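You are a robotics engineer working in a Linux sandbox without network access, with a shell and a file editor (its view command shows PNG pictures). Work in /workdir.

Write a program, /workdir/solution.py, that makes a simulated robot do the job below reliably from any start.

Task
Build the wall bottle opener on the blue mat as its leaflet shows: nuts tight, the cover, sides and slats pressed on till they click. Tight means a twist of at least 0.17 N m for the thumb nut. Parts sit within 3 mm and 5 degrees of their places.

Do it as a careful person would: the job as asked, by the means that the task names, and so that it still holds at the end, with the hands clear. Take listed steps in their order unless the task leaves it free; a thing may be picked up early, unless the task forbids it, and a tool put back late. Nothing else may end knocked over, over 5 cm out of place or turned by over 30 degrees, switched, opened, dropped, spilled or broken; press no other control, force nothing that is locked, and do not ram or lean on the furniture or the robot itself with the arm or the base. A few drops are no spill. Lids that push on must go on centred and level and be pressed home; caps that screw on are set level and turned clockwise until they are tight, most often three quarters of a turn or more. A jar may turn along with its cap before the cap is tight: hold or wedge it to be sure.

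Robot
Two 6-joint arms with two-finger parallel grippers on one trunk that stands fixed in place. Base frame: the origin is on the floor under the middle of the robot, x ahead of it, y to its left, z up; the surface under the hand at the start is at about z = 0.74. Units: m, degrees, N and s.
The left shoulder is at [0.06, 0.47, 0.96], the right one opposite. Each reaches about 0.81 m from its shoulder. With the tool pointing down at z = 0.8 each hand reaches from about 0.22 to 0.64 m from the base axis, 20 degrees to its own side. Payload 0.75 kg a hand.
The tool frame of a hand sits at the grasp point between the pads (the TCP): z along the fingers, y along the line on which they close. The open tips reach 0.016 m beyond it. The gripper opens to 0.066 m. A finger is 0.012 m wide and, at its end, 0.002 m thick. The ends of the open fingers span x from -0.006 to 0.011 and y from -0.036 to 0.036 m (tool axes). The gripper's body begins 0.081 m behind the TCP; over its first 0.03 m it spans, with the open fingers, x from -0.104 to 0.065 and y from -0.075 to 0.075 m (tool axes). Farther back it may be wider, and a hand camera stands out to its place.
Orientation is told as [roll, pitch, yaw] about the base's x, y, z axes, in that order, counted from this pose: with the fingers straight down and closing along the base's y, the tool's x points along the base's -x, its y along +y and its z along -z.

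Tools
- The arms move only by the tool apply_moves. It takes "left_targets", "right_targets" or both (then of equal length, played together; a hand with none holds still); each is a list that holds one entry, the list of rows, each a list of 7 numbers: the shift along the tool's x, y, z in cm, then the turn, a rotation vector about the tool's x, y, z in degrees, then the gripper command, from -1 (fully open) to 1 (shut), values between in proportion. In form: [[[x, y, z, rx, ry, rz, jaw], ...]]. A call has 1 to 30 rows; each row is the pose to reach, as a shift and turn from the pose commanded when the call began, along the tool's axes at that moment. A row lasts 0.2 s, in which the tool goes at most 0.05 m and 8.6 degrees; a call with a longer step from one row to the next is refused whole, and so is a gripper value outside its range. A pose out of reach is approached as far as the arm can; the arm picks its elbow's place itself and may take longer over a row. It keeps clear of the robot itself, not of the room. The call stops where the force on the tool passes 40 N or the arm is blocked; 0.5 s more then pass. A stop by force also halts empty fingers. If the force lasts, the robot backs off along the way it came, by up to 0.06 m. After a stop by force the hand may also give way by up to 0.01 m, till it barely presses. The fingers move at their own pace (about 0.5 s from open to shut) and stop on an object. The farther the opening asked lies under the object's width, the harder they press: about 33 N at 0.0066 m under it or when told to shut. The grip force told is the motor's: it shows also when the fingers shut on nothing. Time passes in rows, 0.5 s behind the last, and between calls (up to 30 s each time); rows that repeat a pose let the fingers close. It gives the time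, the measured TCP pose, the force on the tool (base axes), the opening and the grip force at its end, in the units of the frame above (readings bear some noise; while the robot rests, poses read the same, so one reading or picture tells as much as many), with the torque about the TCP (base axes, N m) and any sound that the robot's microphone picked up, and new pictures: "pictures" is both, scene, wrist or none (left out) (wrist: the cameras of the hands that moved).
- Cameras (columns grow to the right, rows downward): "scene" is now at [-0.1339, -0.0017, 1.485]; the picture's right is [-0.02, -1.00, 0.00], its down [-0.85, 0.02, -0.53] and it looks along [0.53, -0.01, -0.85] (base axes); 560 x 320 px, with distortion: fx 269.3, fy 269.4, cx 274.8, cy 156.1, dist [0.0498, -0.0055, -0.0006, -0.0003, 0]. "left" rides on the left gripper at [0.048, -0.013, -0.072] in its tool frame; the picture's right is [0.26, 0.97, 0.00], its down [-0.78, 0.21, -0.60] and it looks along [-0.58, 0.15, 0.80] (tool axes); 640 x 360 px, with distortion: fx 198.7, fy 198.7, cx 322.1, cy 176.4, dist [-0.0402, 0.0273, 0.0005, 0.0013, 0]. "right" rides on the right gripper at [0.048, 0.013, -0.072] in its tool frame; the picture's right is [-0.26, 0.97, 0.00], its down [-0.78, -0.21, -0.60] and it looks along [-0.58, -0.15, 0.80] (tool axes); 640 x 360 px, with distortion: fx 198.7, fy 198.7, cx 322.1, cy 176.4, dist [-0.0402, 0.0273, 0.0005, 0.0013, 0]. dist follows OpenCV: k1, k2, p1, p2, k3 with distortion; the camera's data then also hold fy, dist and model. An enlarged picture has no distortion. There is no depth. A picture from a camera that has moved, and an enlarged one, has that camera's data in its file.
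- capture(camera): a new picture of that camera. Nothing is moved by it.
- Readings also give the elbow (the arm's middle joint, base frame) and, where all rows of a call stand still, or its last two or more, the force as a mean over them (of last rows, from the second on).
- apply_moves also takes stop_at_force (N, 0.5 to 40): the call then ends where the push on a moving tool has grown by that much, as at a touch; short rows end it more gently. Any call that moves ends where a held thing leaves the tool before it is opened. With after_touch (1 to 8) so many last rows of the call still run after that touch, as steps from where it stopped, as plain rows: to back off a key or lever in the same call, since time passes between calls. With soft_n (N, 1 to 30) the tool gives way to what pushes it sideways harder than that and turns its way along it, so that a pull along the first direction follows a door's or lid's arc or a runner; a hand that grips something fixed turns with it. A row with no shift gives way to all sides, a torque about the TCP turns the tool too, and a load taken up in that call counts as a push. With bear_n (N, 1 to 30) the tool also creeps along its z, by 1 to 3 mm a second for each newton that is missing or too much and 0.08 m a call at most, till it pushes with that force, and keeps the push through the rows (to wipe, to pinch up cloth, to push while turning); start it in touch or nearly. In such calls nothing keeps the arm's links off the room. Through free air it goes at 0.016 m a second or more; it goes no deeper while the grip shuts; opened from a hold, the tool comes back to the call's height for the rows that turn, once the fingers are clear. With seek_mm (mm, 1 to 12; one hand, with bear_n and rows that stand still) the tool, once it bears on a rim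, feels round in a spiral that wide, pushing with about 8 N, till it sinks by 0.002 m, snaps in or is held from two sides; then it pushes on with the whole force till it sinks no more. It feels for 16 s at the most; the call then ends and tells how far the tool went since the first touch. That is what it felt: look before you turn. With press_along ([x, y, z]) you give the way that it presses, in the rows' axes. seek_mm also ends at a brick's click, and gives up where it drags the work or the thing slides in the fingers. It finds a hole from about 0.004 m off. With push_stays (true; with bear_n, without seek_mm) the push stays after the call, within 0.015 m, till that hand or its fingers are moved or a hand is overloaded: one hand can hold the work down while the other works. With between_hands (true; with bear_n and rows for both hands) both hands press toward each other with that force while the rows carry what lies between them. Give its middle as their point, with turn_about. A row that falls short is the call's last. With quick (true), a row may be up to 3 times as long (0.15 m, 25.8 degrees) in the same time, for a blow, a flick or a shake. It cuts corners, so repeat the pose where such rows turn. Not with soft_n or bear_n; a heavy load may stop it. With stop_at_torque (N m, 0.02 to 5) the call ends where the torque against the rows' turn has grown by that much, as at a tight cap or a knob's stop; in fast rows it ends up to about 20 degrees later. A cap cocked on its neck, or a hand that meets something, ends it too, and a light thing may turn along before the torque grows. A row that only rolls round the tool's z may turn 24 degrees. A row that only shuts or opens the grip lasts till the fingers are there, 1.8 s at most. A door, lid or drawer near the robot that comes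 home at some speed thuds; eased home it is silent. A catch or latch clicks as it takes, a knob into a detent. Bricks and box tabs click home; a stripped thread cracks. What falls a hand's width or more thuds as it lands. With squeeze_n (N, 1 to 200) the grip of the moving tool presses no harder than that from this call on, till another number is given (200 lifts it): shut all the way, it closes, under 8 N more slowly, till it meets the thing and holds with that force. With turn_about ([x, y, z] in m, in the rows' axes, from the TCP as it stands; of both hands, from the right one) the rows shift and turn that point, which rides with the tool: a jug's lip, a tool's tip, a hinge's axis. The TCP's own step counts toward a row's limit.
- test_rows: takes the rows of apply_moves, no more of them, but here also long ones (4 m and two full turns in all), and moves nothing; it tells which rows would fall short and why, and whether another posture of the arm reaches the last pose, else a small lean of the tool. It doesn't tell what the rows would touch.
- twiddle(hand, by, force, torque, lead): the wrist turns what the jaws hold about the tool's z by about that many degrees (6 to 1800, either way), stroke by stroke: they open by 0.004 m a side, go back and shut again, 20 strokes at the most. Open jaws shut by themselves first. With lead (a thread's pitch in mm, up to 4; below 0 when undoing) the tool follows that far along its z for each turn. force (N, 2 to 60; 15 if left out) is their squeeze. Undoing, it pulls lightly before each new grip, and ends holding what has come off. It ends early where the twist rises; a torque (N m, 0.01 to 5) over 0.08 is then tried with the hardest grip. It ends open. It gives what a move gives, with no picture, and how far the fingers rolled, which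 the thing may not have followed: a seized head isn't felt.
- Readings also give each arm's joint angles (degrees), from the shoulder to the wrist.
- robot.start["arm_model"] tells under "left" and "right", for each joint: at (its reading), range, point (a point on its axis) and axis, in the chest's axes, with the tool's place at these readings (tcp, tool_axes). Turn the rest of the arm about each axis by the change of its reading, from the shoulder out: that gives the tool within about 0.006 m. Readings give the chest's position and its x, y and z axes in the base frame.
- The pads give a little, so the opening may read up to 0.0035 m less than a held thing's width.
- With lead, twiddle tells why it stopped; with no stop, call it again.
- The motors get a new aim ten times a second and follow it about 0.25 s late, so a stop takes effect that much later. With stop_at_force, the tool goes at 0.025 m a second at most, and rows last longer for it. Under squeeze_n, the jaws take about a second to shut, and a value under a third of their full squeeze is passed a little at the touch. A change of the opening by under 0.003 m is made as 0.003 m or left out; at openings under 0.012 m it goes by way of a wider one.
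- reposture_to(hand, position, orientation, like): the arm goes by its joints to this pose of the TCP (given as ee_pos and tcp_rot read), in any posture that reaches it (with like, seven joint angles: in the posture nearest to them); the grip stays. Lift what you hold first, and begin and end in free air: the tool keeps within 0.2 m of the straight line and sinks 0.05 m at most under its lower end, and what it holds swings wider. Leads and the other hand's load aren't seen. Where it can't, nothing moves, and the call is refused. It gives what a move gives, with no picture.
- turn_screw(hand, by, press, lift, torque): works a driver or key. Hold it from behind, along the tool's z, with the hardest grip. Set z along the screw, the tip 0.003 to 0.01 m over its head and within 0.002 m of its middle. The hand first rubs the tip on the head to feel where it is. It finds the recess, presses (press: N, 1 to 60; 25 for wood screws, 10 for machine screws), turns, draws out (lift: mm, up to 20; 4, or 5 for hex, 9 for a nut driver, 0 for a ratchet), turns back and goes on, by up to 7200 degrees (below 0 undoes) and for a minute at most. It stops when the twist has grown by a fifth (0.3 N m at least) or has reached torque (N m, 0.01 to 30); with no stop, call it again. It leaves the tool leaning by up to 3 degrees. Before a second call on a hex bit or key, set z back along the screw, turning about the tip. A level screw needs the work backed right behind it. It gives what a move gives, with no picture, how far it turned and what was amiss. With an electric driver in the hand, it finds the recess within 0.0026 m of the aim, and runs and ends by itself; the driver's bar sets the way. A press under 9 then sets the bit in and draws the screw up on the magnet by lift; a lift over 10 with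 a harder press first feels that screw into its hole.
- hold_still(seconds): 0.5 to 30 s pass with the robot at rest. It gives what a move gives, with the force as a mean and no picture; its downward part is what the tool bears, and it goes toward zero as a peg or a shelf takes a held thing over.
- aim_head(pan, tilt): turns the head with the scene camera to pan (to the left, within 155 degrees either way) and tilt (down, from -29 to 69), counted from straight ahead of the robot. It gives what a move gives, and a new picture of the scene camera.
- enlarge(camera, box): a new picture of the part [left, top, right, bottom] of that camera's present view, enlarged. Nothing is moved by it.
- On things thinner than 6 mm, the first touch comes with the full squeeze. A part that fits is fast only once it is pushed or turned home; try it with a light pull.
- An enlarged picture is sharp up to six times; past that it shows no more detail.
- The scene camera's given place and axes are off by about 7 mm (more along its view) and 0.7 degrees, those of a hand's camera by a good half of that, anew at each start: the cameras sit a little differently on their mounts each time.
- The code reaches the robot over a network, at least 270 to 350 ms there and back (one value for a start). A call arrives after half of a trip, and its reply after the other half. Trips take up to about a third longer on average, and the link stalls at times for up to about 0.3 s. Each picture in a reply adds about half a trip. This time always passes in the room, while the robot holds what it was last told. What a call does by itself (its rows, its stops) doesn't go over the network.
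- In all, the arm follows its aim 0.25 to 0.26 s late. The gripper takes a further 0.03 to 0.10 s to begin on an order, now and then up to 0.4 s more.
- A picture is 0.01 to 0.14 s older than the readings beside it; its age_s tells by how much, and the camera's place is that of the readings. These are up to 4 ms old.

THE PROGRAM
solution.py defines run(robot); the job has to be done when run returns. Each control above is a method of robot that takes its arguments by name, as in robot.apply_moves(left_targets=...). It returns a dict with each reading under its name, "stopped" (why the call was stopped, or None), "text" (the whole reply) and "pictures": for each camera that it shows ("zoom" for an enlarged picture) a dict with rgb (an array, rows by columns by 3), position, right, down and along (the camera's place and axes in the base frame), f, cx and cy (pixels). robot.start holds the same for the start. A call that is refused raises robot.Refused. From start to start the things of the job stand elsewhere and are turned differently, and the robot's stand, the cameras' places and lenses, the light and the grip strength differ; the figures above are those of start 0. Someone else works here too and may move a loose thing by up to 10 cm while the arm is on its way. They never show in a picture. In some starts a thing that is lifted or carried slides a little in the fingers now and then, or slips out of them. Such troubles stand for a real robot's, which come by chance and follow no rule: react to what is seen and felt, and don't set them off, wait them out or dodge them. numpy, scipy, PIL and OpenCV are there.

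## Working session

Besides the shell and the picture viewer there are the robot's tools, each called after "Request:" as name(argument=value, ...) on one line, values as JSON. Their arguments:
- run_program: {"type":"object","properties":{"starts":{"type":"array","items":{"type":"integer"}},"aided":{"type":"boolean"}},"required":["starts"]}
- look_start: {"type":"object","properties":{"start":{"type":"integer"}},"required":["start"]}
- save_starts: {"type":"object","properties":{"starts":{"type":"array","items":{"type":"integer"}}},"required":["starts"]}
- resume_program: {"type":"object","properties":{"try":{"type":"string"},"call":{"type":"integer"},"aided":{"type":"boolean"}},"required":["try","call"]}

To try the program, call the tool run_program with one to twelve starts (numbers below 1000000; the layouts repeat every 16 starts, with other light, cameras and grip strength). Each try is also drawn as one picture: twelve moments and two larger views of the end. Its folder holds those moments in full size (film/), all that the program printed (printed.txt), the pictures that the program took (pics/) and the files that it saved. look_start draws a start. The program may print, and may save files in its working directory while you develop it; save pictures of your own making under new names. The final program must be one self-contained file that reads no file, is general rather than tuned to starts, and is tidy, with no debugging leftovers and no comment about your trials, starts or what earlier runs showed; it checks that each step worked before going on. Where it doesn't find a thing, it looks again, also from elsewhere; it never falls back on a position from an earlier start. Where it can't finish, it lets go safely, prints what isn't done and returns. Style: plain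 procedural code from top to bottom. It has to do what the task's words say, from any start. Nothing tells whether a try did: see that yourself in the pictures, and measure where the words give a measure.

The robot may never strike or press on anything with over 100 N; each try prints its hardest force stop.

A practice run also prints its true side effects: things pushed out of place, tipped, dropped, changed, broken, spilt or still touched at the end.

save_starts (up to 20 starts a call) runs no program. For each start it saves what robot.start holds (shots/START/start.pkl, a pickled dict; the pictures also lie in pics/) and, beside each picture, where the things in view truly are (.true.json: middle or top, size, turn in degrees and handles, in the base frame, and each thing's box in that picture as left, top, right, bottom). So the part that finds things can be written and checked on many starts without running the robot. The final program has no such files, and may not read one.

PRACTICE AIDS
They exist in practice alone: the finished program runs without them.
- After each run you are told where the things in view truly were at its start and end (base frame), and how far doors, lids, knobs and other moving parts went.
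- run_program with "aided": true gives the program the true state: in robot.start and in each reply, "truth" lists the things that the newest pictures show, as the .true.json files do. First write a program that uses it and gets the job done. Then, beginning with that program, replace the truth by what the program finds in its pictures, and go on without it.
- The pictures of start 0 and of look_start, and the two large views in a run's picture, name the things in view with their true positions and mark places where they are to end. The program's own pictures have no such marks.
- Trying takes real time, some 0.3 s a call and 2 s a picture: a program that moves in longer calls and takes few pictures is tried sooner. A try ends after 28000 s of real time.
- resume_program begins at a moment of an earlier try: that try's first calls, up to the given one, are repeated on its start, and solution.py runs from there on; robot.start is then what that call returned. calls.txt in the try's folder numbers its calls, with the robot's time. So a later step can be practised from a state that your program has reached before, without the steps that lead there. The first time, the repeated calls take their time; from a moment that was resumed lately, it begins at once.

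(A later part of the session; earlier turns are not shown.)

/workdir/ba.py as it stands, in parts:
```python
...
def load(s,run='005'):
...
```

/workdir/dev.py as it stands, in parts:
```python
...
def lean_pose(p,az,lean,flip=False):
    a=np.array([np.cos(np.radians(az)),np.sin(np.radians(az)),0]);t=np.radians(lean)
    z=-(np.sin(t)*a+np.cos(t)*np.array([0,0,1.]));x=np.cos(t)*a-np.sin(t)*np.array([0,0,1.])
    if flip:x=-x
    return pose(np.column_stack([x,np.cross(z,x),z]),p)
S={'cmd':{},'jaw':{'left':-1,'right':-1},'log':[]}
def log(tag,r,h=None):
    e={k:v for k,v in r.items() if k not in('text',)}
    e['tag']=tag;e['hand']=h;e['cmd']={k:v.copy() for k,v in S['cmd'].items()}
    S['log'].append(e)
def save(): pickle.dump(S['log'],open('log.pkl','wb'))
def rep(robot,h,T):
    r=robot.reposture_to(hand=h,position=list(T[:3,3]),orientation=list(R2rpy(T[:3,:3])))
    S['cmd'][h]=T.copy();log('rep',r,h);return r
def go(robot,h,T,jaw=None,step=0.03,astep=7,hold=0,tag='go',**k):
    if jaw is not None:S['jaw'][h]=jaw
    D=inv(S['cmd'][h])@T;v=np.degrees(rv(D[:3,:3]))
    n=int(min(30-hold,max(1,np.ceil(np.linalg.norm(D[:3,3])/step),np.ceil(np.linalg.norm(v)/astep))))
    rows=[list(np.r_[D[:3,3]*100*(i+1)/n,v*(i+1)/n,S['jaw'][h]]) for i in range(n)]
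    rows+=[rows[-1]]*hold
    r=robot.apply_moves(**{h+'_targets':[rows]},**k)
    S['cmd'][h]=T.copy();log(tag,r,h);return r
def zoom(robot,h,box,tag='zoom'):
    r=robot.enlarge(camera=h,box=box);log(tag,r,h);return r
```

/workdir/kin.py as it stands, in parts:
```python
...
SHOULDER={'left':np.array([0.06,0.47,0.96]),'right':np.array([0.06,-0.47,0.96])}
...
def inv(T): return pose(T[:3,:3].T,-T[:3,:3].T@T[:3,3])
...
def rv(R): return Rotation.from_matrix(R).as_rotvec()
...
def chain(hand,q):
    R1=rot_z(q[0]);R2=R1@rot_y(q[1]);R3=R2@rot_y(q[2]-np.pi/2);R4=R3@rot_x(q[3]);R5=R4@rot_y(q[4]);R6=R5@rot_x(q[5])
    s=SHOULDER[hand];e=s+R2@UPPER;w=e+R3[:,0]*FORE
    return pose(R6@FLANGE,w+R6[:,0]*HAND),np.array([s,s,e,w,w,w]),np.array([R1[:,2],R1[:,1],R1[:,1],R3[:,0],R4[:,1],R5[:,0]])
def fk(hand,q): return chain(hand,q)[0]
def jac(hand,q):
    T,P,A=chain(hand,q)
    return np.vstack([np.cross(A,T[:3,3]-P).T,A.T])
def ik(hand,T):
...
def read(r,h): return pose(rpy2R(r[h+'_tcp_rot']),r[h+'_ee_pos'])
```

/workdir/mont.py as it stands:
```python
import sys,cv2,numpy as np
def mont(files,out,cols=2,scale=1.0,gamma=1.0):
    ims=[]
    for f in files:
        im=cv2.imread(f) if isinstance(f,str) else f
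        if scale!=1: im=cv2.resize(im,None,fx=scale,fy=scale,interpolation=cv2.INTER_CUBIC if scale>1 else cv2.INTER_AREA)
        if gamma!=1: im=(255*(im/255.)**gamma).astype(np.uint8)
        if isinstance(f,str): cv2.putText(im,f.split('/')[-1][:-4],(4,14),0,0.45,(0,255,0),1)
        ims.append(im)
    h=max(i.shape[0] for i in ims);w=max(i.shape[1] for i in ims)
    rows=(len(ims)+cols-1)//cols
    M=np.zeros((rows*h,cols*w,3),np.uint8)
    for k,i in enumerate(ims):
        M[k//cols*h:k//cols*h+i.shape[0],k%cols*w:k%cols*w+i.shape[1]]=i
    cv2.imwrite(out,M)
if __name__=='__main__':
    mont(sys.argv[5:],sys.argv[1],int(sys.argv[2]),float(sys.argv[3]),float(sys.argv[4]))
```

View /workdir/v/a.png

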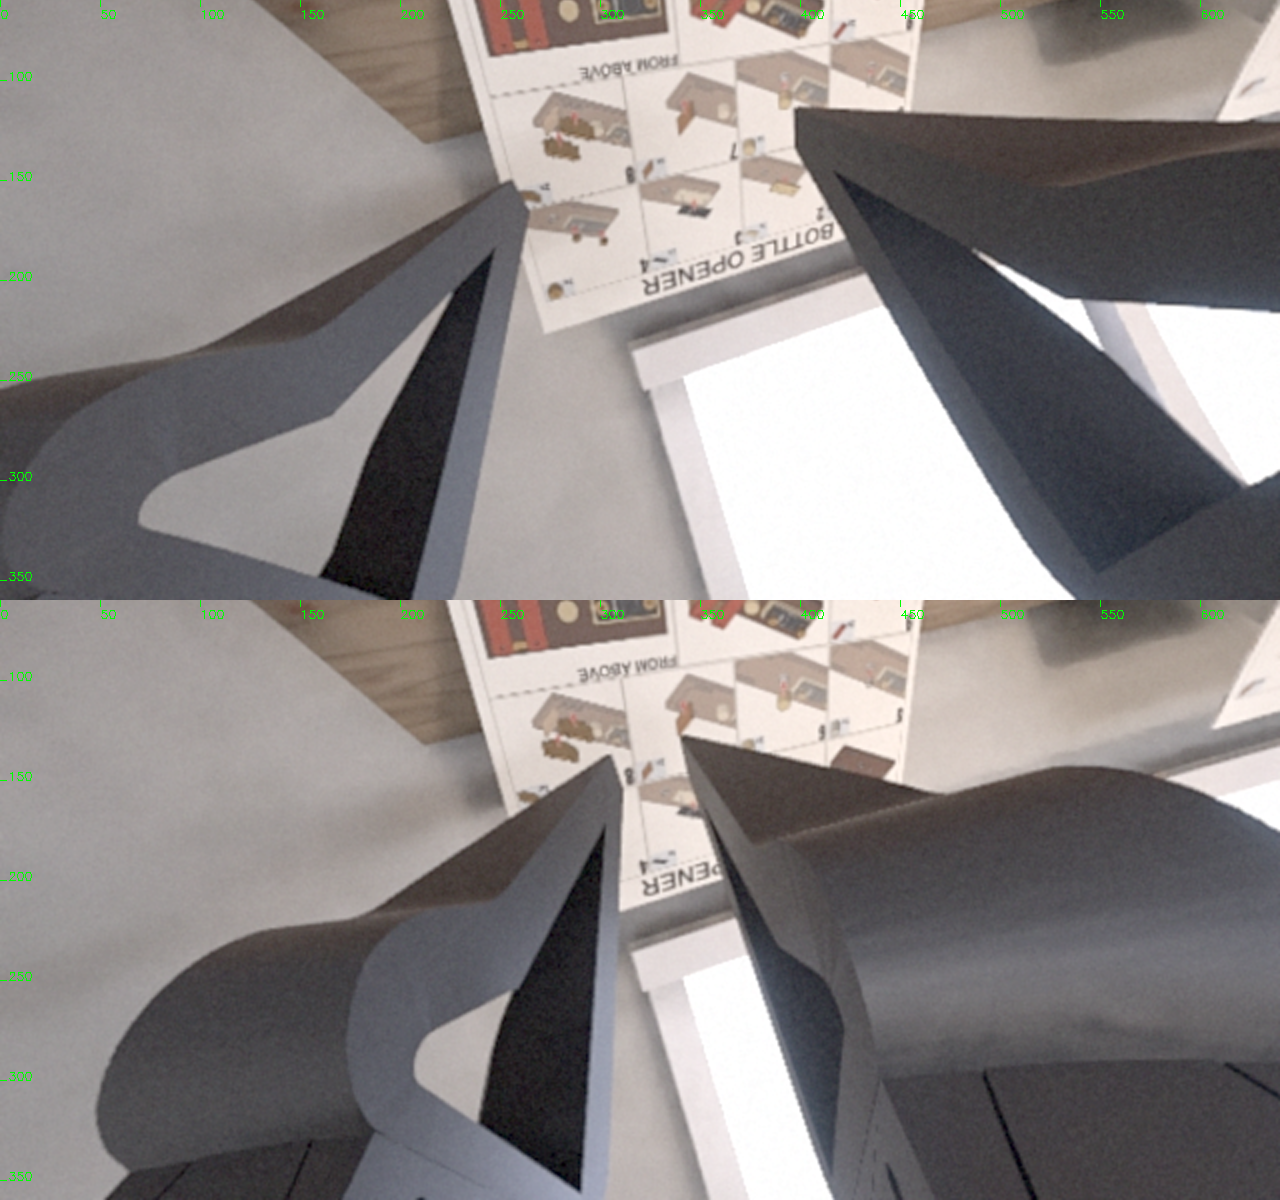

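```bash
cd /workdir; cat > stiff.py <<'E'
from kin import *
import pickle
np.set_printoptions(precision=3,suppress=True,linewidth=200)
def gfeat(h,q):
    T,P,A=chain(h,q);s,e,w=P[0],P[2],P[3];g=np.array([0,0,-9.81])
    F=np.zeros((6,5))
    for j in range(6):
        t=lambda v:A[j]@np.cross(v,g)
        if j<=1:F[j,0]=t(e-s);F[j,4]=t(np.cross(A[1],e-s))
        if j<=2:F[j,1]=t(w-e)
        F[j,2]=t(T[:3,2]);F[j,3]=t(T[:3,0])
    return F
for run in('005_start0','005_start14'):
    L=pickle.load(open(f'runs/{run}/log.pkl','rb'))
    for h in('right','left'):
        R=[];prev=None
        for e in L:
            if h+'_ee_pos' not in e or h not in e['cmd'] or e['hand']!=h: continue
            q=ik(h,read(e,h));qc=ik(h,e['cmd'][h])
            if q is None or qc is None: continue
            tau=-jac(h,q).T@np.r_[e[h+'_wrist_force'],e[h+'_moment']]
            if prev is not None and np.abs(qc-q).max()<0.06: R.append((q,qc-q,tau,q-prev,gfeat(h,q)))
            prev=q
        q,d,tau,mv,G=[np.array(a) for a in zip(*R)]
        print(run,h,len(q))
        for j in range(6):
            A=np.column_stack([tau[:,j],G[:,j]]);x=np.linalg.lstsq(A,d[:,j],rcond=1e-6)[0]
            m=np.abs(mv[:,j])>0.03
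            A2=np.column_stack([np.sign(mv[m,j]),G[m,j]]);x2=np.linalg.lstsq(A2,d[m,j],rcond=1e-6)[0]
            print(' j',j,'kp %.1f'%(1/x[0]),'res %.3f'%np.degrees((A@x-d[:,j]).std()),'g',x[1:]*100,'| fric Nm %.2f+-%.2f'%(np.median(tau[m,j]*np.sign(mv[m,j])),(tau[m,j]*np.sign(mv[m,j])).std()),'deg %.2f res %.3f'%(np.degrees(x2[0]),np.degrees((A2@x2-d[m,j]).std())),x2[1:]*100)
e=L[5];print({k:v for k,v in L[9].items() if k not in('pictures','cmd','truth')})
E
python3 stiff.py
```

```text
005_start0 right 27
 j 0 kp 365.9 res 0.239 g [0. 0. 0. 0. 0.] | fric Nm 0.59+-0.90 deg 0.21 res 0.181 [0. 0. 0. 0. 0.]
 j 1 kp -324.6 res 0.612 g [-0.623  0.458 -0.056  0.095 -0.604] | fric Nm -0.45+-1.10 deg 0.44 res 0.532 [-0.171 -0.594 -0.146  0.044  0.476]
 j 2 kp 475.3 res 0.347 g [-0.    -0.468 -0.054 -0.1    0.   ] | fric Nm 3.44+-2.64 deg 0.25 res 0.450 [-0.    -0.586 -0.    -0.093  0.   ]
 j 3 kp -151.7 res 0.217 g [ 0.     0.    -0.224 -0.035  0.   ] | fric Nm 0.09+-0.28 deg 0.02 res 0.238 [ 0.     0.    -0.177 -0.029  0.   ]
 j 4 kp -8777.1 res 0.330 g [-0.     0.    -0.12   0.002  0.   ] | fric Nm -2.21+-2.54 deg 0.15 res 0.313 [-0.     0.    -0.015  0.023  0.   ]
 j 5 kp 21.8 res 0.253 g [0.    0.    0.    0.539 0.   ] | fric Nm 0.11+-0.07 deg 0.34 res 0.258 [ 0.    0.   -0.   -0.03  0.  ]
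005_start0 left 27
 j 0 kp 454.7 res 0.211 g [0. 0. 0. 0. 0.] | fric Nm 0.29+-0.74 deg 0.19 res 0.127 [0. 0. 0. 0. 0.]
 j 1 kp -859.2 res 0.537 g [-2.297  2.78  -0.058  0.192 -1.243] | fric Nm -0.72+-1.11 deg 0.40 res 0.331 [-0.66   0.773 -0.05   0.134 -0.602]
 j 2 kp 395.9 res 0.246 g [-0.    -0.454  0.007 -0.021  0.   ] | fric Nm 3.37+-2.09 deg 0.34 res 0.336 [ 0.    -0.743  0.111 -0.067  0.   ]
 j 3 kp -229.0 res 0.160 g [-0.     0.    -0.119  0.019  0.   ] | fric Nm -0.07+-0.22 deg 0.09 res 0.169 [-0.     0.    -0.097  0.011  0.   ]
 j 4 kp -801.3 res 0.218 g [ 0.     0.    -0.129 -0.016  0.   ] | fric Nm -2.11+-1.99 deg 0.08 res 0.251 [ 0.     0.    -0.16  -0.032  0.   ]
 j 5 kp 26.9 res 0.225 g [0.   0.   0.   1.07 0.  ] | fric Nm 0.07+-0.04 deg 0.22 res 0.202 [0.    0.    0.    0.858 0.   ]
005_start14 right 27
 j 0 kp 469.1 res 0.143 g [0. 0. 0. 0. 0.] | fric Nm 0.44+-1.04 deg 0.12 res 0.157 [0. 0. 0. 0. 0.]
 j 1 kp -196.7 res 0.621 g [-0.786  0.502 -0.086  0.061 -0.68 ] | fric Nm -0.89+-1.21 deg 0.42 res 0.600 [-0.315 -0.354 -0.2   -0.019  0.137]
 j 2 kp 369.6 res 0.310 g [-0.    -0.271  0.034  0.008  0.   ] | fric Nm 3.94+-2.95 deg 0.30 res 0.507 [ 0.    -0.414  0.087  0.041  0.   ]
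 j 3 kp 233.5 res 0.194 g [ 0.     0.    -0.113  0.007  0.   ] | fric Nm 0.11+-0.25 deg 0.03 res 0.208 [ 0.     0.    -0.146 -0.009  0.   ]
 j 4 kp -2130.2 res 0.273 g [-0.     0.    -0.226 -0.039  0.   ] | fric Nm -2.45+-2.77 deg 0.23 res 0.213 [ 0.     0.    -0.097 -0.023  0.   ]
 j 5 kp 19.0 res 0.212 g [ 0.     0.    -0.     0.463  0.   ] | fric Nm 0.08+-0.06 deg 0.34 res 0.229 [ 0.     0.     0.    -0.343  0.   ]
005_start14 left 27
 j 0 kp 511.2 res 0.179 g [0. 0. 0. 0. 0.] | fric Nm 0.30+-0.67 deg 0.14 res 0.137 [0. 0. 0. 0. 0.]
 j 1 kp -462.5 res 0.530 g [-1.712  1.978 -0.132  0.239 -0.686] | fric Nm -0.61+-1.09 deg 0.49 res 0.301 [ 0.143 -0.342 -0.174  0.175  0.166]
 j 2 kp 416.6 res 0.284 g [-0.    -0.602 -0.012 -0.108  0.   ] | fric Nm 3.55+-1.92 deg 0.44 res 0.283 [-0.    -0.852  0.036 -0.163  0.   ]
 j 3 kp -295.7 res 0.190 g [ 0.     0.    -0.079  0.007  0.   ] | fric Nm -0.08+-0.21 deg 0.10 res 0.173 [ 0.     0.    -0.023  0.015  0.   ]
 j 4 kp -742.8 res 0.206 g [0.    0.    0.005 0.03  0.   ] | fric Nm -2.15+-2.14 deg 0.16 res 0.224 [0.    0.    0.013 0.014 0.   ]
 j 5 kp 14.8 res 0.191 g [ 0.     0.     0.    -1.093  0.   ] | fric Nm 0.06+-0.04 deg 0.29 res 0.207 [ 0.     0.    -0.    -1.119  0.   ]
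{'stopped': None, 'clock': 10.6, 'left_ee_pos': [0.2501, 0.3495, 1.0465], 'left_tcp_rot': [0.5, 0.7, -0.1], 'left_wrist_force': [3.7, -2.5, 1.6], 'left_moment': [-0.09, -0.02, -0.02], 'left_finger_gap': 0.066, 'left_finger_force': 0.0, 'left_joint angles': [32.4, -24.8, 0.0, 116.9, 0.0, 88.7, 32.2], 'left_elbow': [-0.001, 0.508, 1.2571], 'right_ee_pos': [0.4731, -0.101, 0.8321], 'right_tcp_rot': [-1.5, 0.4, -37.7], 'right_wrist_force': [-11.3, -12.1, 1.4], 'right_moment': [-0.03, 0.09, 0.07], 'right_finger_gap': 0.066, 'right_finger_force': 0.1, 'right_joint angles': [41.7, 50.2, 0.0, 54.1, 0.1, 77.2, 79.4], 'right_elbow': [0.261, -0.2909, 1.1059], "right joints allow a turn about the tool's z of": [90.0, -250.0], 'chest position': [-0.0, -0.0, 0.9601], 'chest axes': [[1.0, 0.0, 0.0], [0.0, 1.0, 0.0], [0.0, 0.0, 1.0]], 'head pan, tilt': [0.0, 48.1], 'tag': 'go', 'hand': 'right'}
```

```bash
cd /workdir; cat > solution.py <<'E'
import sys; sys.path.insert(0,'/workdir')
from dev import *
import cv2
def proj(p,X):
    d=np.array(X)-p['position'];return p['cx']+p['f']*(d@p['right'])/(d@p['along']),p['cy']+p['f']*(d@p['down'])/(d@p['along'])
def qgo(robot,h,qs,tag,**k):
    rows=[]
    for q in qs:
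        D=inv(S['cmd'][h])@fk(h,q);rows.append(list(np.r_[D[:3,3]*100,np.degrees(rv(D[:3,:3])),S['jaw'][h]]))
    r=robot.apply_moves(**{h+'_targets':[rows]},**k);S['cmd'][h]=fk(h,qs[-1]);log(tag,r,h);return r
def run(robot):
    log('start',robot.start)
    rep(robot,'left',lean_pose([0.25,0.42,1.05],180,0))
    rep(robot,'right',lean_pose([0.25,-0.42,1.05],180,0))
    r=robot.aim_head(pan=3,tilt=50);log('head',r);p=r['pictures']['scene']
    b=[t for t in r['truth'] if t['name']=='back board'][0]['centre']
    for dx in(-0.2,0.06):
        for dy in(-0.17,0.02,0.21):
            u,v=proj(p,[b[0]+dx,b[1]+dy,0.76]);zoom(robot,'scene',[int(u-52),int(v-30),int(u+53),int(v+30)],'survey')
    rng=np.random.default_rng(int(abs(robot.start['left_ee_pos'][0])*1e4))
    for h,s in(('right',-1),('left',1)):
        for k in range(3):
            while 1:
                lean=rng.uniform(0,50);P=np.array([rng.uniform(0.28,0.55),rng.uniform(-0.2,0.05) if s<0 else rng.uniform(-0.05,0.08),0.9 if s<0 else 0.93])
                az=np.degrees(np.arctan2(*(SHOULDER[h]-P)[[1,0]]))+rng.uniform(-50,50)
                T=lean_pose(P,az,lean);q=ik(h,T)
                if q is not None and q[2]>0.5 and q[4]>0.4:break
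            q0=ik(h,S['cmd'][h]);n=int(np.abs(q-q0).max()/0.06)+4
            qgo(robot,h,[q0+(q-q0)*(i+1)/min(n,28) for i in range(min(n,28))],'far')
            for d in(1.5,2.0,2.2,-1.5,-2.0,-2.2,0.5,1):
                q0=ik(h,S['cmd'][h]);q1=q+np.radians(d)*np.array([.5,1,1,.5,.5,.5])*[1,1,-1,1,1,1]
                qgo(robot,h,[(q0+q1)/2,q1],'step')
            log('still',robot.hold_still(seconds=3),h)
        q0=ik(h,S['cmd'][h]);q=ik(h,lean_pose([0.25,0.42*s,1.05],180,0))
        qgo(robot,h,[q0+(q-q0)*(i+1)/28 for i in range(28)],'far')
    save()
E
```

```text
(no output)
```

Request:
run_program(starts=[2,4,9,10,12,15], aided=true)

```text
start 2: the program ran to its end; ended at 136 s after 71 calls; force stops 0; side effects: none; picture: runs/007_start2/film.png
truly, at the start (base frame, m): back board middle [0.585, 0.04, 0.766], turned -90.0 degrees; pale plinth middle [0.37, 0.185, 0.757], turned -90.0 degrees; cast opener middle [0.467, 0.163, 0.762], turned -55.0 degrees; crate bottom middle [0.463, 0.04, 0.771], turned -90.0 degrees; magnet slug middle [0.613, -0.174, 0.75], turned 7.0 degrees; crate side middle [0.363, 0.04, 0.777], turned -90.0 degrees; crate slat middle [0.412, -0.078, 0.757], turned -97.0 degrees; thumb nut middle [0.508, 0.256, 0.75], turned -148.0 degrees; crate side middle [0.413, 0.04, 0.777], turned -90.0 degrees; crate slat middle [0.413, -0.135, 0.757], turned -90.0 degrees; magnet cover middle [0.673, -0.207, 0.753], turned -135.0 degrees; end panel middle [0.555, 0.305, 0.874], turned 0.0 degrees; end panel middle [0.555, 0.368, 0.874], turned 0.0 degrees; long divider middle [0.385, 0.408, 0.786], turned -90.0 degrees; short divider middle [0.555, 0.433, 0.781], turned 0.0 degrees; short divider middle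 [0.555, 0.493, 0.781], turned 0.0 degrees
truly, at the end (base frame, m): back board middle [0.585, 0.04, 0.766], turned -90.0 degrees; pale plinth middle [0.37, 0.185, 0.757], turned -90.0 degrees; cast opener middle [0.467, 0.163, 0.762], turned -55.0 degrees; crate bottom middle [0.463, 0.04, 0.771], turned -90.0 degrees; magnet slug middle [0.613, -0.174, 0.75], turned 7.0 degrees; thumb nut middle [0.501, 0.043, 0.75], turned 69.0 degrees; crate side middle [0.363, 0.04, 0.777], turned -90.0 degrees; crate slat middle [0.412, -0.078, 0.757], turned -97.0 degrees; thumb nut middle [0.508, 0.256, 0.75], turned -148.0 degrees; crate side middle [0.413, 0.04, 0.777], turned -90.0 degrees; crate slat middle [0.413, -0.135, 0.757], turned -90.0 degrees; magnet cover middle [0.673, -0.207, 0.753], turned -135.0 degrees; long divider middle [0.385, 0.408, 0.786], turned -90.0 degrees; end panel middle [0.555, 0.368, 0.874], turned 0.0 degrees; end panel middle [0.555, 0.305, 0.874], turned 0.0 degrees; short divider middle [0.555, 0.433, 0.781], turned 0.0 degrees

start 4: the program ran to its end; ended at 130 s after 71 calls; force stops 0; side effects: none; picture: runs/007_start4/film.png
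truly, at the start (base frame, m): back board middle [0.571, -0.033, 0.766], turned -93.0 degrees; pale plinth middle [0.37, 0.135, 0.757], turned -90.0 degrees; cast opener middle [0.453, 0.135, 0.762], turned -90.0 degrees; crate bottom middle [0.463, -0.01, 0.771], turned -90.0 degrees; magnet slug middle [0.423, -0.243, 0.75], turned -46.0 degrees; thumb nut middle [0.52, 0.181, 0.75], turned 158.0 degrees; crate side middle [0.363, -0.01, 0.777], turned -90.0 degrees; crate slat middle [0.413, -0.102, 0.757], turned -84.0 degrees; thumb nut middle [0.661, 0.188, 0.75], turned -49.0 degrees; crate side middle [0.413, -0.01, 0.777], turned -90.0 degrees; crate slat middle [0.412, -0.185, 0.757], turned -90.0 degrees; magnet cover middle [0.561, -0.251, 0.753], turned -58.0 degrees; end panel middle [0.555, 0.254, 0.874], turned 0.0 degrees; long divider middle [0.385, 0.357, 0.786], turned -90.0 degrees; end panel middle [0.555, 0.318, 0.874], turned 0.0 degrees; short divider middle [0.555, 0.383, 0.781], turned 0.0 degrees
truly, at the end (base frame, m): back board middle [0.571, -0.033, 0.766], turned -93.0 degrees; pale plinth middle [0.37, 0.135, 0.757], turned -90.0 degrees; cast opener middle [0.453, 0.135, 0.762], turned -90.0 degrees; crate bottom middle [0.463, -0.01, 0.771], turned -90.0 degrees; magnet slug middle [0.423, -0.243, 0.75], turned -46.0 degrees; thumb nut middle [0.52, 0.181, 0.75], turned 158.0 degrees; crate side middle [0.363, -0.01, 0.777], turned -90.0 degrees; crate slat middle [0.413, -0.102, 0.757], turned -84.0 degrees; thumb nut middle [0.661, 0.188, 0.75], turned -49.0 degrees; crate side middle [0.413, -0.01, 0.777], turned -90.0 degrees; crate slat middle [0.412, -0.185, 0.757], turned -90.0 degrees; magnet cover middle [0.561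, -0.251, 0.753], turned -58.0 degrees; long divider middle [0.385, 0.357, 0.786], turned -90.0 degrees; handle bar middle [0.345, 0.648, 0.761], turned -90.0 degrees; end panel middle [0.555, 0.318, 0.874], turned 0.0 degrees; top rail middle [0.4, 0.648, 0.757], turned -90.0 degrees

start 9: the program ran to its end; ended at 136 s after 71 calls; force stops 0; side effects: none; picture: runs/007_start9/film.png
truly, at the start (base frame, m): back board middle [0.585, 0.09, 0.766], turned -90.0 degrees; pale plinth middle [0.37, 0.235, 0.757], turned -90.0 degrees; cast opener middle [0.446, 0.218, 0.762], turned -87.0 degrees; crate bottom middle [0.463, 0.09, 0.771], turned -90.0 degrees; magnet slug middle [0.497, -0.157, 0.75], turned 18.0 degrees; thumb nut middle [0.544, 0.294, 0.75], turned -139.0 degrees; crate side middle [0.363, 0.09, 0.777], turned -90.0 degrees; crate slat middle [0.41, 0.001, 0.757], turned -81.0 degrees; thumb nut middle [0.69, 0.277, 0.75], turned -130.0 degrees; crate side middle [0.413, 0.09, 0.777], turned -90.0 degrees; crate slat middle [0.411, -0.08, 0.757], turned -85.0 degrees; magnet cover middle [0.681, -0.135, 0.753], turned -115.0 degrees; end panel middle [0.555, 0.354, 0.874], turned 0.0 degrees; end panel middle [0.555, 0.418, 0.874], turned 0.0 degrees; long divider middle [0.385, 0.457, 0.786], turned -90.0 degrees; short divider middle [0.555, 0.483, 0.781], turned 0.0 degrees
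truly, at the end (base frame, m): back board middle [0.585, 0.09, 0.766], turned -90.0 degrees; pale plinth middle [0.37, 0.235, 0.757], turned -90.0 degrees; cast opener middle [0.446, 0.218, 0.762], turned -87.0 degrees; crate bottom middle [0.463, 0.09, 0.771], turned -90.0 degrees; magnet slug middle [0.497, -0.157, 0.75], turned 18.0 degrees; thumb nut middle [0.544, 0.294, 0.75], turned -139.0 degrees; crate side middle [0.363, 0.09, 0.777], turned -90.0 degrees; crate slat middle [0.41, 0.001, 0.757], turned -81.0 degrees; thumb nut middle [0.69, 0.277, 0.75], turned -130.0 degrees; crate side middle [0.413, 0.09, 0.777], turned -90.0 degrees; crate slat middle [0.411, -0.08, 0.757], turned -85.0 degrees; magnet cover middle [0.681, -0.135, 0.753], turned -115.0 degrees; long divider middle [0.385, 0.457, 0.786], turned -90.0 degrees; end panel middle [0.555, 0.418, 0.874], turned 0.0 degrees; end panel middle [0.555, 0.354, 0.874], turned 0.0 degrees; short divider middle [0.555, 0.483, 0.781], turned 0.0 degrees

start 10: the program ran to its end; ended at 138 s after 71 calls; force stops 0; side effects: none; picture: runs/007_start10/film.png
truly, at the start (base frame, m): back board middle [0.542, 0.032, 0.766], turned 96.0 degrees; pale plinth middle [0.32, 0.185, 0.757], turned -90.0 degrees; cast opener middle [0.403, 0.185, 0.762], turned -90.0 degrees; crate bottom middle [0.413, 0.04, 0.771], turned -90.0 degrees; magnet slug middle [0.362, -0.198, 0.75], turned -90.0 degrees; thumb nut middle [0.533, 0.255, 0.75], turned 90.0 degrees; crate side middle [0.313, 0.04, 0.777], turned -90.0 degrees; crate slat middle [0.362, -0.06, 0.757], turned -92.0 degrees; thumb nut middle [0.584, 0.249, 0.75], turned -9.0 degrees; crate side middle [0.363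, 0.04, 0.777], turned -90.0 degrees; crate slat middle [0.359, -0.137, 0.757], turned -94.0 degrees; magnet cover middle [0.592, -0.193, 0.753], turned 177.0 degrees; end panel middle [0.505, 0.304, 0.874], turned 0.0 degrees; end panel middle [0.505, 0.368, 0.874], turned 0.0 degrees; long divider middle [0.335, 0.407, 0.786], turned -90.0 degrees; short divider middle [0.505, 0.433, 0.781], turned 0.0 degrees
truly, at the end (base frame, m): back board middle [0.542, 0.032, 0.766], turned 96.0 degrees; pale plinth middle [0.32, 0.185, 0.757], turned -90.0 degrees; cast opener middle [0.403, 0.185, 0.762], turned -90.0 degrees; crate bottom middle [0.413, 0.04, 0.771], turned -90.0 degrees; magnet slug middle [0.362, -0.198, 0.75], turned -90.0 degrees; thumb nut middle [0.533, 0.255, 0.75], turned 90.0 degrees; crate side middle [0.313, 0.04, 0.777], turned -90.0 degrees; crate slat middle [0.362, -0.06, 0.757], turned -92.0 degrees; thumb nut middle [0.584, 0.249, 0.75], turned -9.0 degrees; crate side middle [0.363, 0.04, 0.777], turned -90.0 degrees; crate slat middle [0.359, -0.137, 0.757], turned -94.0 degrees; magnet cover middle [0.592, -0.193, 0.753], turned 177.0 degrees; long divider middle [0.335, 0.407, 0.786], turned -90.0 degrees; end panel middle [0.505, 0.368, 0.874], turned 0.0 degrees; end panel middle [0.505, 0.304, 0.874], turned 0.0 degrees; short divider middle [0.505, 0.433, 0.781], turned 0.0 degrees

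start 12: the program ran to its end; ended at 136 s after 71 calls; force stops 0; side effects: none; picture: runs/007_start12/film.png
truly, at the start (base frame, m): back board middle [0.561, -0.073, 0.766], turned -91.0 degrees; pale plinth middle [0.32, 0.085, 0.757], turned -90.0 degrees; cast opener middle [0.426, 0.084, 0.762], turned -20.0 degrees; crate bottom middle [0.413, -0.06, 0.771], turned -90.0 degrees; magnet slug middle [0.463, -0.114, 0.752], turned 91.0 degrees; thumb nut middle [0.656, 0.173, 0.75], turned 96.0 degrees; crate side middle [0.313, -0.06, 0.777], turned -90.0 degrees; crate slat middle [0.363, -0.165, 0.757], turned -90.0 degrees; thumb nut middle [0.56, 0.142, 0.75], turned 36.0 degrees; crate side middle [0.363, -0.06, 0.777], turned -90.0 degrees; crate slat middle [0.363, -0.235, 0.757], turned -90.0 degrees; magnet cover middle [0.492, -0.304, 0.753], turned -120.0 degrees; end panel middle [0.505, 0.204, 0.874], turned 0.0 degrees; end panel middle [0.505, 0.268, 0.874], turned 0.0 degrees; long divider middle [0.335, 0.307, 0.786], turned -90.0 degrees; short divider middle [0.505, 0.333, 0.781], turned 0.0 degrees
truly, at the end (base frame, m): back board middle [0.561, -0.073, 0.766], turned -91.0 degrees; pale plinth middle [0.32, 0.085, 0.757], turned -90.0 degrees; cast opener middle [0.426, 0.084, 0.762], turned -20.0 degrees; crate bottom middle [0.413, -0.06, 0.771], turned -90.0 degrees; magnet slug middle [0.463, -0.114, 0.752], turned 91.0 degrees; thumb nut middle [0.656, 0.173, 0.75], turned 96.0 degrees; crate side middle [0.313, -0.06, 0.777], turned -90.0 degrees; crate slat middle [0.363, -0.165, 0.757], turned -90.0 degrees; thumb nut middle [0.56, 0.142, 0.75], turned 36.0 degrees; crate side middle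 [0.363, -0.06, 0.777], turned -90.0 degrees; crate slat middle [0.363, -0.235, 0.757], turned -90.0 degrees; magnet cover middle [0.492, -0.304, 0.753], turned -120.0 degrees; long divider middle [0.335, 0.307, 0.786], turned -90.0 degrees; handle bar middle [0.295, 0.598, 0.761], turned -90.0 degrees; top rail middle [0.35, 0.598, 0.757], turned -90.0 degrees; end panel middle [0.505, 0.268, 0.874], turned 0.0 degrees

start 15: the program ran to its end; ended at 129 s after 71 calls; force stops 0; side effects: none; picture: runs/007_start15/film.png
truly, at the start (base frame, m): back board middle [0.535, -0.01, 0.766], turned -90.0 degrees; pale plinth middle [0.314, 0.136, 0.757], turned -90.0 degrees; cast opener middle [0.393, 0.135, 0.762], turned -91.0 degrees; crate bottom middle [0.413, -0.01, 0.771], turned -90.0 degrees; magnet slug middle [0.45, -0.063, 0.751], turned 165.0 degrees; thumb nut middle [0.514, 0.201, 0.75], turned 90.0 degrees; crate side middle [0.313, -0.01, 0.777], turned -90.0 degrees; crate slat middle [0.36, -0.104, 0.757], turned -80.0 degrees; thumb nut middle [0.573, 0.201, 0.75], turned 88.0 degrees; crate side middle [0.363, -0.01, 0.777], turned -90.0 degrees; crate slat middle [0.363, -0.185, 0.757], turned -90.0 degrees; magnet cover middle [0.484, -0.228, 0.753], turned 35.0 degrees; end panel middle [0.505, 0.255, 0.874], turned 0.0 degrees; end panel middle [0.505, 0.318, 0.874], turned 0.0 degrees; long divider middle [0.335, 0.358, 0.786], turned -90.0 degrees
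truly, at the end (base frame, m): back board middle [0.535, -0.01, 0.766], turned -90.0 degrees; pale plinth middle [0.314, 0.136, 0.757], turned -90.0 degrees; cast opener middle [0.393, 0.135, 0.762], turned -91.0 degrees; crate bottom middle [0.413, -0.01, 0.771], turned -90.0 degrees; magnet slug middle [0.45, -0.063, 0.751], turned 165.0 degrees; thumb nut middle [0.514, 0.201, 0.75], turned 90.0 degrees; crate side middle [0.313, -0.01, 0.777], turned -90.0 degrees; crate slat middle [0.36, -0.104, 0.757], turned -80.0 degrees; thumb nut middle [0.573, 0.201, 0.75], turned 88.0 degrees; crate side middle [0.363, -0.01, 0.777], turned -90.0 degrees; crate slat middle [0.363, -0.185, 0.757], turned -90.0 degrees; magnet cover middle [0.484, -0.228, 0.753], turned 35.0 degrees; long divider middle [0.335, 0.358, 0.786], turned -90.0 degrees; end panel middle [0.505, 0.318, 0.874], turned 0.0 degrees; end panel middle [0.505, 0.255, 0.874], turned 0.0 degrees; short divider middle [0.505, 0.443, 0.781], turned 0.0 degrees
```

```bash
cd /workdir; cat > band.py <<'E'
from kin import *
import pickle
np.set_printoptions(precision=2,suppress=True,linewidth=200)
L=pickle.load(open('runs/007_start2/log.pkl','rb'))
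for e in L[10:42]:
    h=e['hand']
    if e['tag'] in('far','step','still'):
        q=ik(h,read(e,h));qc=ik(h,e['cmd'][h])
        if e['tag']=='far':q0=q;print('far',np.degrees(q).round())
        print('   ',e['tag'],np.degrees(qc-q),np.degrees(q-q0),e[h+'_wrist_force'],e[h+'_moment'])
E
python3 band.py
python3 -c "
import pickle,cv2
from mont import mont
ims=[]
for s in (2,9,15):
  L=pickle.load(open(f'runs/007_start{s}/log.pkl','rb'))
  Z=[e['pictures']['zoom']['rgb'][:,:,::-1].copy() for e in L if e['tag']=='survey']
  ims+=[Z[i] for i in (5,4,3,2,1,0)]
mont(ims,'v/a.png',3,0.75,1)
"
```

```text
far [56. 49. 45. -4. 79. 24.]
    far [ 0.07 -0.82 -0.29 -0.14 -0.85  0.26] [0. 0. 0. 0. 0. 0.] [-9.4, -13.7, -0.9] [-0.11, 0.13, 0.09]
    step [ 0.25 -0.55 -1.12  0.36  0.13  0.16] [ 0.57  1.23 -0.67  0.25 -0.23  0.85] [-9.9, -16.6, -1.0] [0.06, -0.15, 0.13]
    step [ 0.32 -0.35 -1.46  0.33  0.31  0.19] [ 0.75  1.53 -0.83  0.53 -0.15  1.07] [-9.0, -16.3, 0.2] [-0.1, -0.08, 0.15]
    step [ 0.41 -0.38 -1.28  0.11  0.3   0.35] [ 0.76  1.76 -1.21  0.85 -0.05  1.01] [-3.0, -6.1, 1.8] [-0.18, 0.03, 0.11]
    step [-0.13 -2.13 -0.51 -0.26  0.02 -0.09] [-0.55 -0.18  1.72 -0.63 -1.62 -0.4 ] [12.2, 18.7, -0.2] [-0.07, 0.15, -0.15]
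    step [-0.35 -2.3  -0.36 -0.35 -0.07 -0.25] [-0.58 -0.52  2.08 -0.79 -1.78 -0.49] [7.5, 12.0, -2.5] [0.14, -0.01, -0.12]
    step [-0.36 -2.34 -0.18 -0.17 -0.09 -0.23] [-0.67 -0.68  2.09 -1.08 -1.85 -0.61] [11.9, 18.7, -0.3] [-0.09, 0.16, -0.12]
    step [ 0.2  -0.47 -1.38  0.22  0.32  0.32] [ 0.12  0.15  0.6  -0.11 -0.92  0.19] [-9.6, -16.1, -1.1] [0.05, -0.14, 0.12]
    step [ 0.42 -0.33 -1.5   0.12  0.48  0.52] [ 0.15  0.52  0.21  0.24 -0.83  0.24] [-7.3, -12.5, -0.6] [-0.05, -0.09, 0.16]
    still [ 0.33 -0.45 -1.32  0.13  0.41  0.43] [ 0.24  0.63  0.03  0.23 -0.76  0.34] [-4.6, -9.2, 0.2] [-0.01, -0.05, 0.14]
far [ 54.  31.  85.  23.  42. -45.]
    far [-0.45 -1.94 -0.19  0.65 -0.05 -0.67] [0. 0. 0. 0. 0. 0.] [7.1, 11.8, -2.5] [-0.17, 0.1, -0.03]
    step [ 0.43 -0.46 -1.21 -0.01  0.04  0.51] [-0.13  0.01 -0.48  1.41  0.67 -0.43] [-6.9, -8.7, 0.1] [-0.03, -0.13, -0.05]
    step [ 0.36 -0.36 -1.25  0.15  0.19  0.46] [ 0.19  0.42 -0.94  1.51  0.77 -0.13] [-5.7, -9.7, 1.0] [-0.12, -0.04, 0.2]
    step [ 0.3  -0.45 -0.93  0.41 -0.15  0.05] [ 0.35  0.7  -1.46  1.34  1.2   0.38] [-4.6, -7.6, 1.4] [-0.04, -0.09, 0.07]
    step [-0.19 -2.22  0.3  -0.13 -0.38 -0.11] [-1.01 -1.22  1.01  0.04 -0.42 -1.31] [8.0, 10.7, -2.2] [-0.05, 0.25, -0.1]
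    step [-0.43 -2.05  0.12  0.3  -0.29 -0.25] [-1.03 -1.9   1.68 -0.65 -0.76 -1.42] [7.9, 10.1, -3.5] [-0.11, 0.13, 0.17]
    step [-0.19 -1.97 -0.19 -0.19 -0.22  0.12] [-1.36 -2.17  2.2  -0.26 -0.92 -1.89] [7.6, 11.2, -2.0] [-0.2, 0.14, -0.03]
    step [ 0.43 -0.07 -1.61  0.1   0.23  0.72] [-0.63 -1.38  0.92  0.8  -0.02 -1.14] [-6.3, -9.4, -0.1] [0.04, -0.23, 0.12]
    step [ 0.37 -0.47 -0.71  0.19 -0.5   0.15] [-0.32 -0.47 -0.48  0.97  0.95 -0.32] [-5.7, -10.8, 0.0] [0.12, -0.1, 0.02]
    still [ 0.28 -0.51 -0.63  0.35 -0.44 -0.06] [-0.23 -0.44 -0.56  0.8   0.89 -0.11] [-5.0, -8.1, 0.4] [0.1, -0.11, 0.02]
far [ 39.  31.  84.  21.  51. -52.]
    far [-0.08 -1.35 -1.5   0.01  0.18 -0.02] [0. 0. 0. 0. 0. 0.] [-0.4, 0.7, -4.8] [0.13, -0.01, -0.21]
    step [ 0.52 -0.27 -1.37 -0.07  0.26  0.71] [ 0.15  0.42 -1.64  0.83  0.67  0.02] [-9.5, -8.2, 0.9] [-0.03, -0.2, 0.15]
    step [ 0.54 -0.2  -1.47  0.15  0.21  0.68] [ 0.38  0.85 -2.03  0.86  0.97  0.3 ] [-7.8, -7.3, 0.4] [-0.04, -0.15, 0.1]
    step [ 0.35 -0.3  -1.33  0.26  0.29  0.5 ] [ 0.67  1.15 -2.37  0.85  0.99  0.58] [-8.7, -8.8, 0.4] [-0.01, -0.11, 0.1]
    step [-0.23 -1.92  0.04 -0.05 -0.44 -0.54] [-0.6  -0.92 -0.04 -0.69 -0.13 -0.23] [9.6, 8.7, -1.3] [0.01, 0.23, -0.09]
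    step [-0.36 -1.88 -0.01  0.19 -0.35 -0.62] [-0.72 -1.46  0.51 -1.18 -0.47 -0.4 ] [8.1, 8.1, -2.2] [0.04, 0.12, -0.14]
    step [-0.39 -2.07  0.2   0.08 -0.5  -0.65] [-0.79 -1.48  0.49 -1.17 -0.42 -0.48] [8.0, 7.8, -3.8] [0.08, 0.1, -0.16]
    step [ 0.32 -0.27 -1.17  0.3   0.2   0.35] [-0.15 -0.57 -0.83 -0.04  0.23 -0.12] [-7.9, -8.0, -0.3] [0.02, -0.23, 0.07]
    step [ 0.42 -0.47 -0.78  0.54 -0.27  0.22] [ 0.    0.12 -1.72 -0.03  0.95  0.26] [-8.3, -9.0, 0.7] [-0.03, -0.25, 0.15]
    still [ 0.37 -0.51 -0.69  0.47 -0.25  0.2 ] [ 0.05  0.16 -1.82  0.04  0.93  0.28] [-6.4, -6.2, -0.3] [-0.03, -0.17, 0.12]
far [ 15. -30. 121.  -0.  90.  14.]
    far [-0.14 -0.61 -0.08  0.02 -0.04  0.67] [0. 0. 0. 0. 0. 0.] [5.7, 3.0, 2.7] [0.07, -0.09, 0.13]
far [-48.  22.  92. -26.  49.  57.]
    far [-0.35 -0.1  -1.46 -0.01 -0.23 -0.15] [0. 0. 0. 0. 0. 0.] [-7.9, 8.2, -0.9] [0.12, 0.06, 0.0]
```

View /workdir/v/a.png

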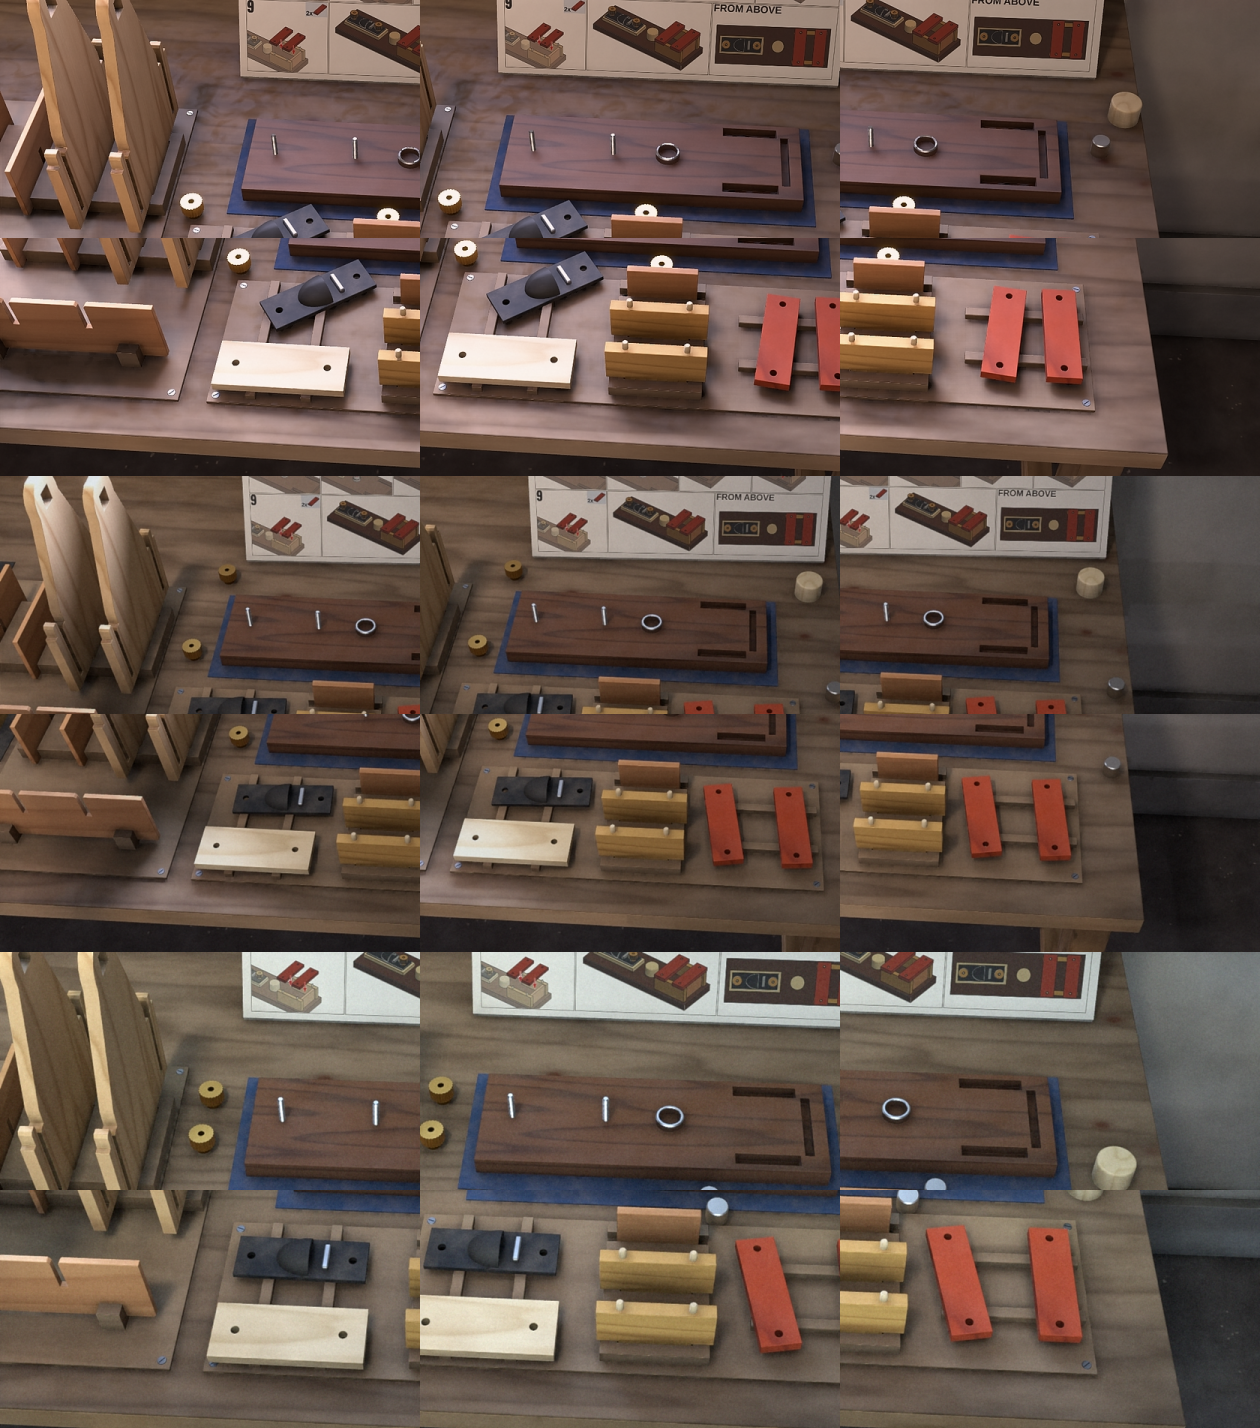

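```bash
cd /workdir; cat > solution.py <<'E'
import sys; sys.path.insert(0,'/workdir')
from dev import *
def run(robot):
    h='right';T=lean_pose([0.50,-0.05,0.90],225,30);rep(robot,h,T)
    def step(d,tag,n=1,hold=0,**k):
        T=S['cmd'][h].copy();T[:3,3]+=np.array(d)*1e-3;go(robot,h,T,step=max(1e-9,np.linalg.norm(d)*1e-3/n*1.001),hold=hold,tag=tag,**k)
    step([0,0,-10],'pre',5)
    for i in range(6):step([0,0,0],'zero')
    for i in range(16):step([0,0,-0.5],'z.5')
    for i in range(8):step([0,0,-2],'z2')
    for i in range(8):step([0,0,-2],'z2slow',8)
    for i in range(16):step([0,1,0],'y1')
    for i in range(8):step([0,1,0],'y1hold',1,5)
    for i in range(8):step([0,1,0],'y1force',1,stop_at_force=30)
    for i in range(4):log('still',robot.hold_still(seconds=4),h)
    save()
E
```

```text
(no output)
```

Request:
run_program(starts=[0])

```text
start 0: the program ran to its end; ended at 112 s after 76 calls; force stops 0; side effects: none; picture: runs/008_start0/film.png
truly, at the start (base frame, m): back board middle [0.535, 0.04, 0.766], turned -90.0 degrees; pale plinth middle [0.32, 0.185, 0.757], turned -90.0 degrees; cast opener middle [0.394, 0.184, 0.762], turned -89.0 degrees; crate bottom middle [0.413, 0.04, 0.771], turned -90.0 degrees; magnet slug middle [0.259, 0.128, 0.75], turned -24.0 degrees; thumb nut middle [0.631, 0.213, 0.75], turned -102.0 degrees; crate side middle [0.313, 0.04, 0.777], turned -90.0 degrees; crate slat middle [0.358, -0.044, 0.757], turned -86.0 degrees; thumb nut middle [0.525, 0.255, 0.75], turned -102.0 degrees; crate side middle [0.363, 0.04, 0.777], turned -90.0 degrees; crate slat middle [0.36, -0.14, 0.757], turned -90.0 degrees; magnet cover middle [0.601, -0.193, 0.753], turned 38.0 degrees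; end panel middle [0.505, 0.305, 0.874], turned 0.0 degrees; end panel middle [0.505, 0.368, 0.874], turned 0.0 degrees; long divider middle [0.335, 0.408, 0.786], turned -90.0 degrees; short divider middle [0.505, 0.433, 0.781], turned 0.0 degrees
truly, at the end (base frame, m): back board middle [0.535, 0.04, 0.766], turned -90.0 degrees; pale plinth middle [0.32, 0.185, 0.757], turned -90.0 degrees; cast opener middle [0.394, 0.184, 0.762], turned -89.0 degrees; crate bottom middle [0.413, 0.04, 0.771], turned -90.0 degrees; magnet slug middle [0.259, 0.128, 0.75], turned -24.0 degrees; thumb nut middle [0.631, 0.213, 0.75], turned -102.0 degrees; crate side middle [0.313, 0.04, 0.777], turned -90.0 degrees; crate slat middle [0.358, -0.044, 0.757], turned -86.0 degrees; thumb nut middle [0.525, 0.255, 0.75], turned -102.0 degrees; crate side middle [0.363, 0.04, 0.777], turned -90.0 degrees; crate slat middle [0.36, -0.14, 0.757], turned -90.0 degrees; magnet cover middle [0.601, -0.193, 0.753], turned 38.0 degrees; end panel middle [0.505, 0.305, 0.874], turned 0.0 degrees; end panel middle [0.505, 0.368, 0.874], turned 0.0 degrees; leaflet middle [0.779, 0.09, 0.873], turned -96.0 degrees; long divider middle [0.335, 0.408, 0.786], turned -90.0 degrees
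```

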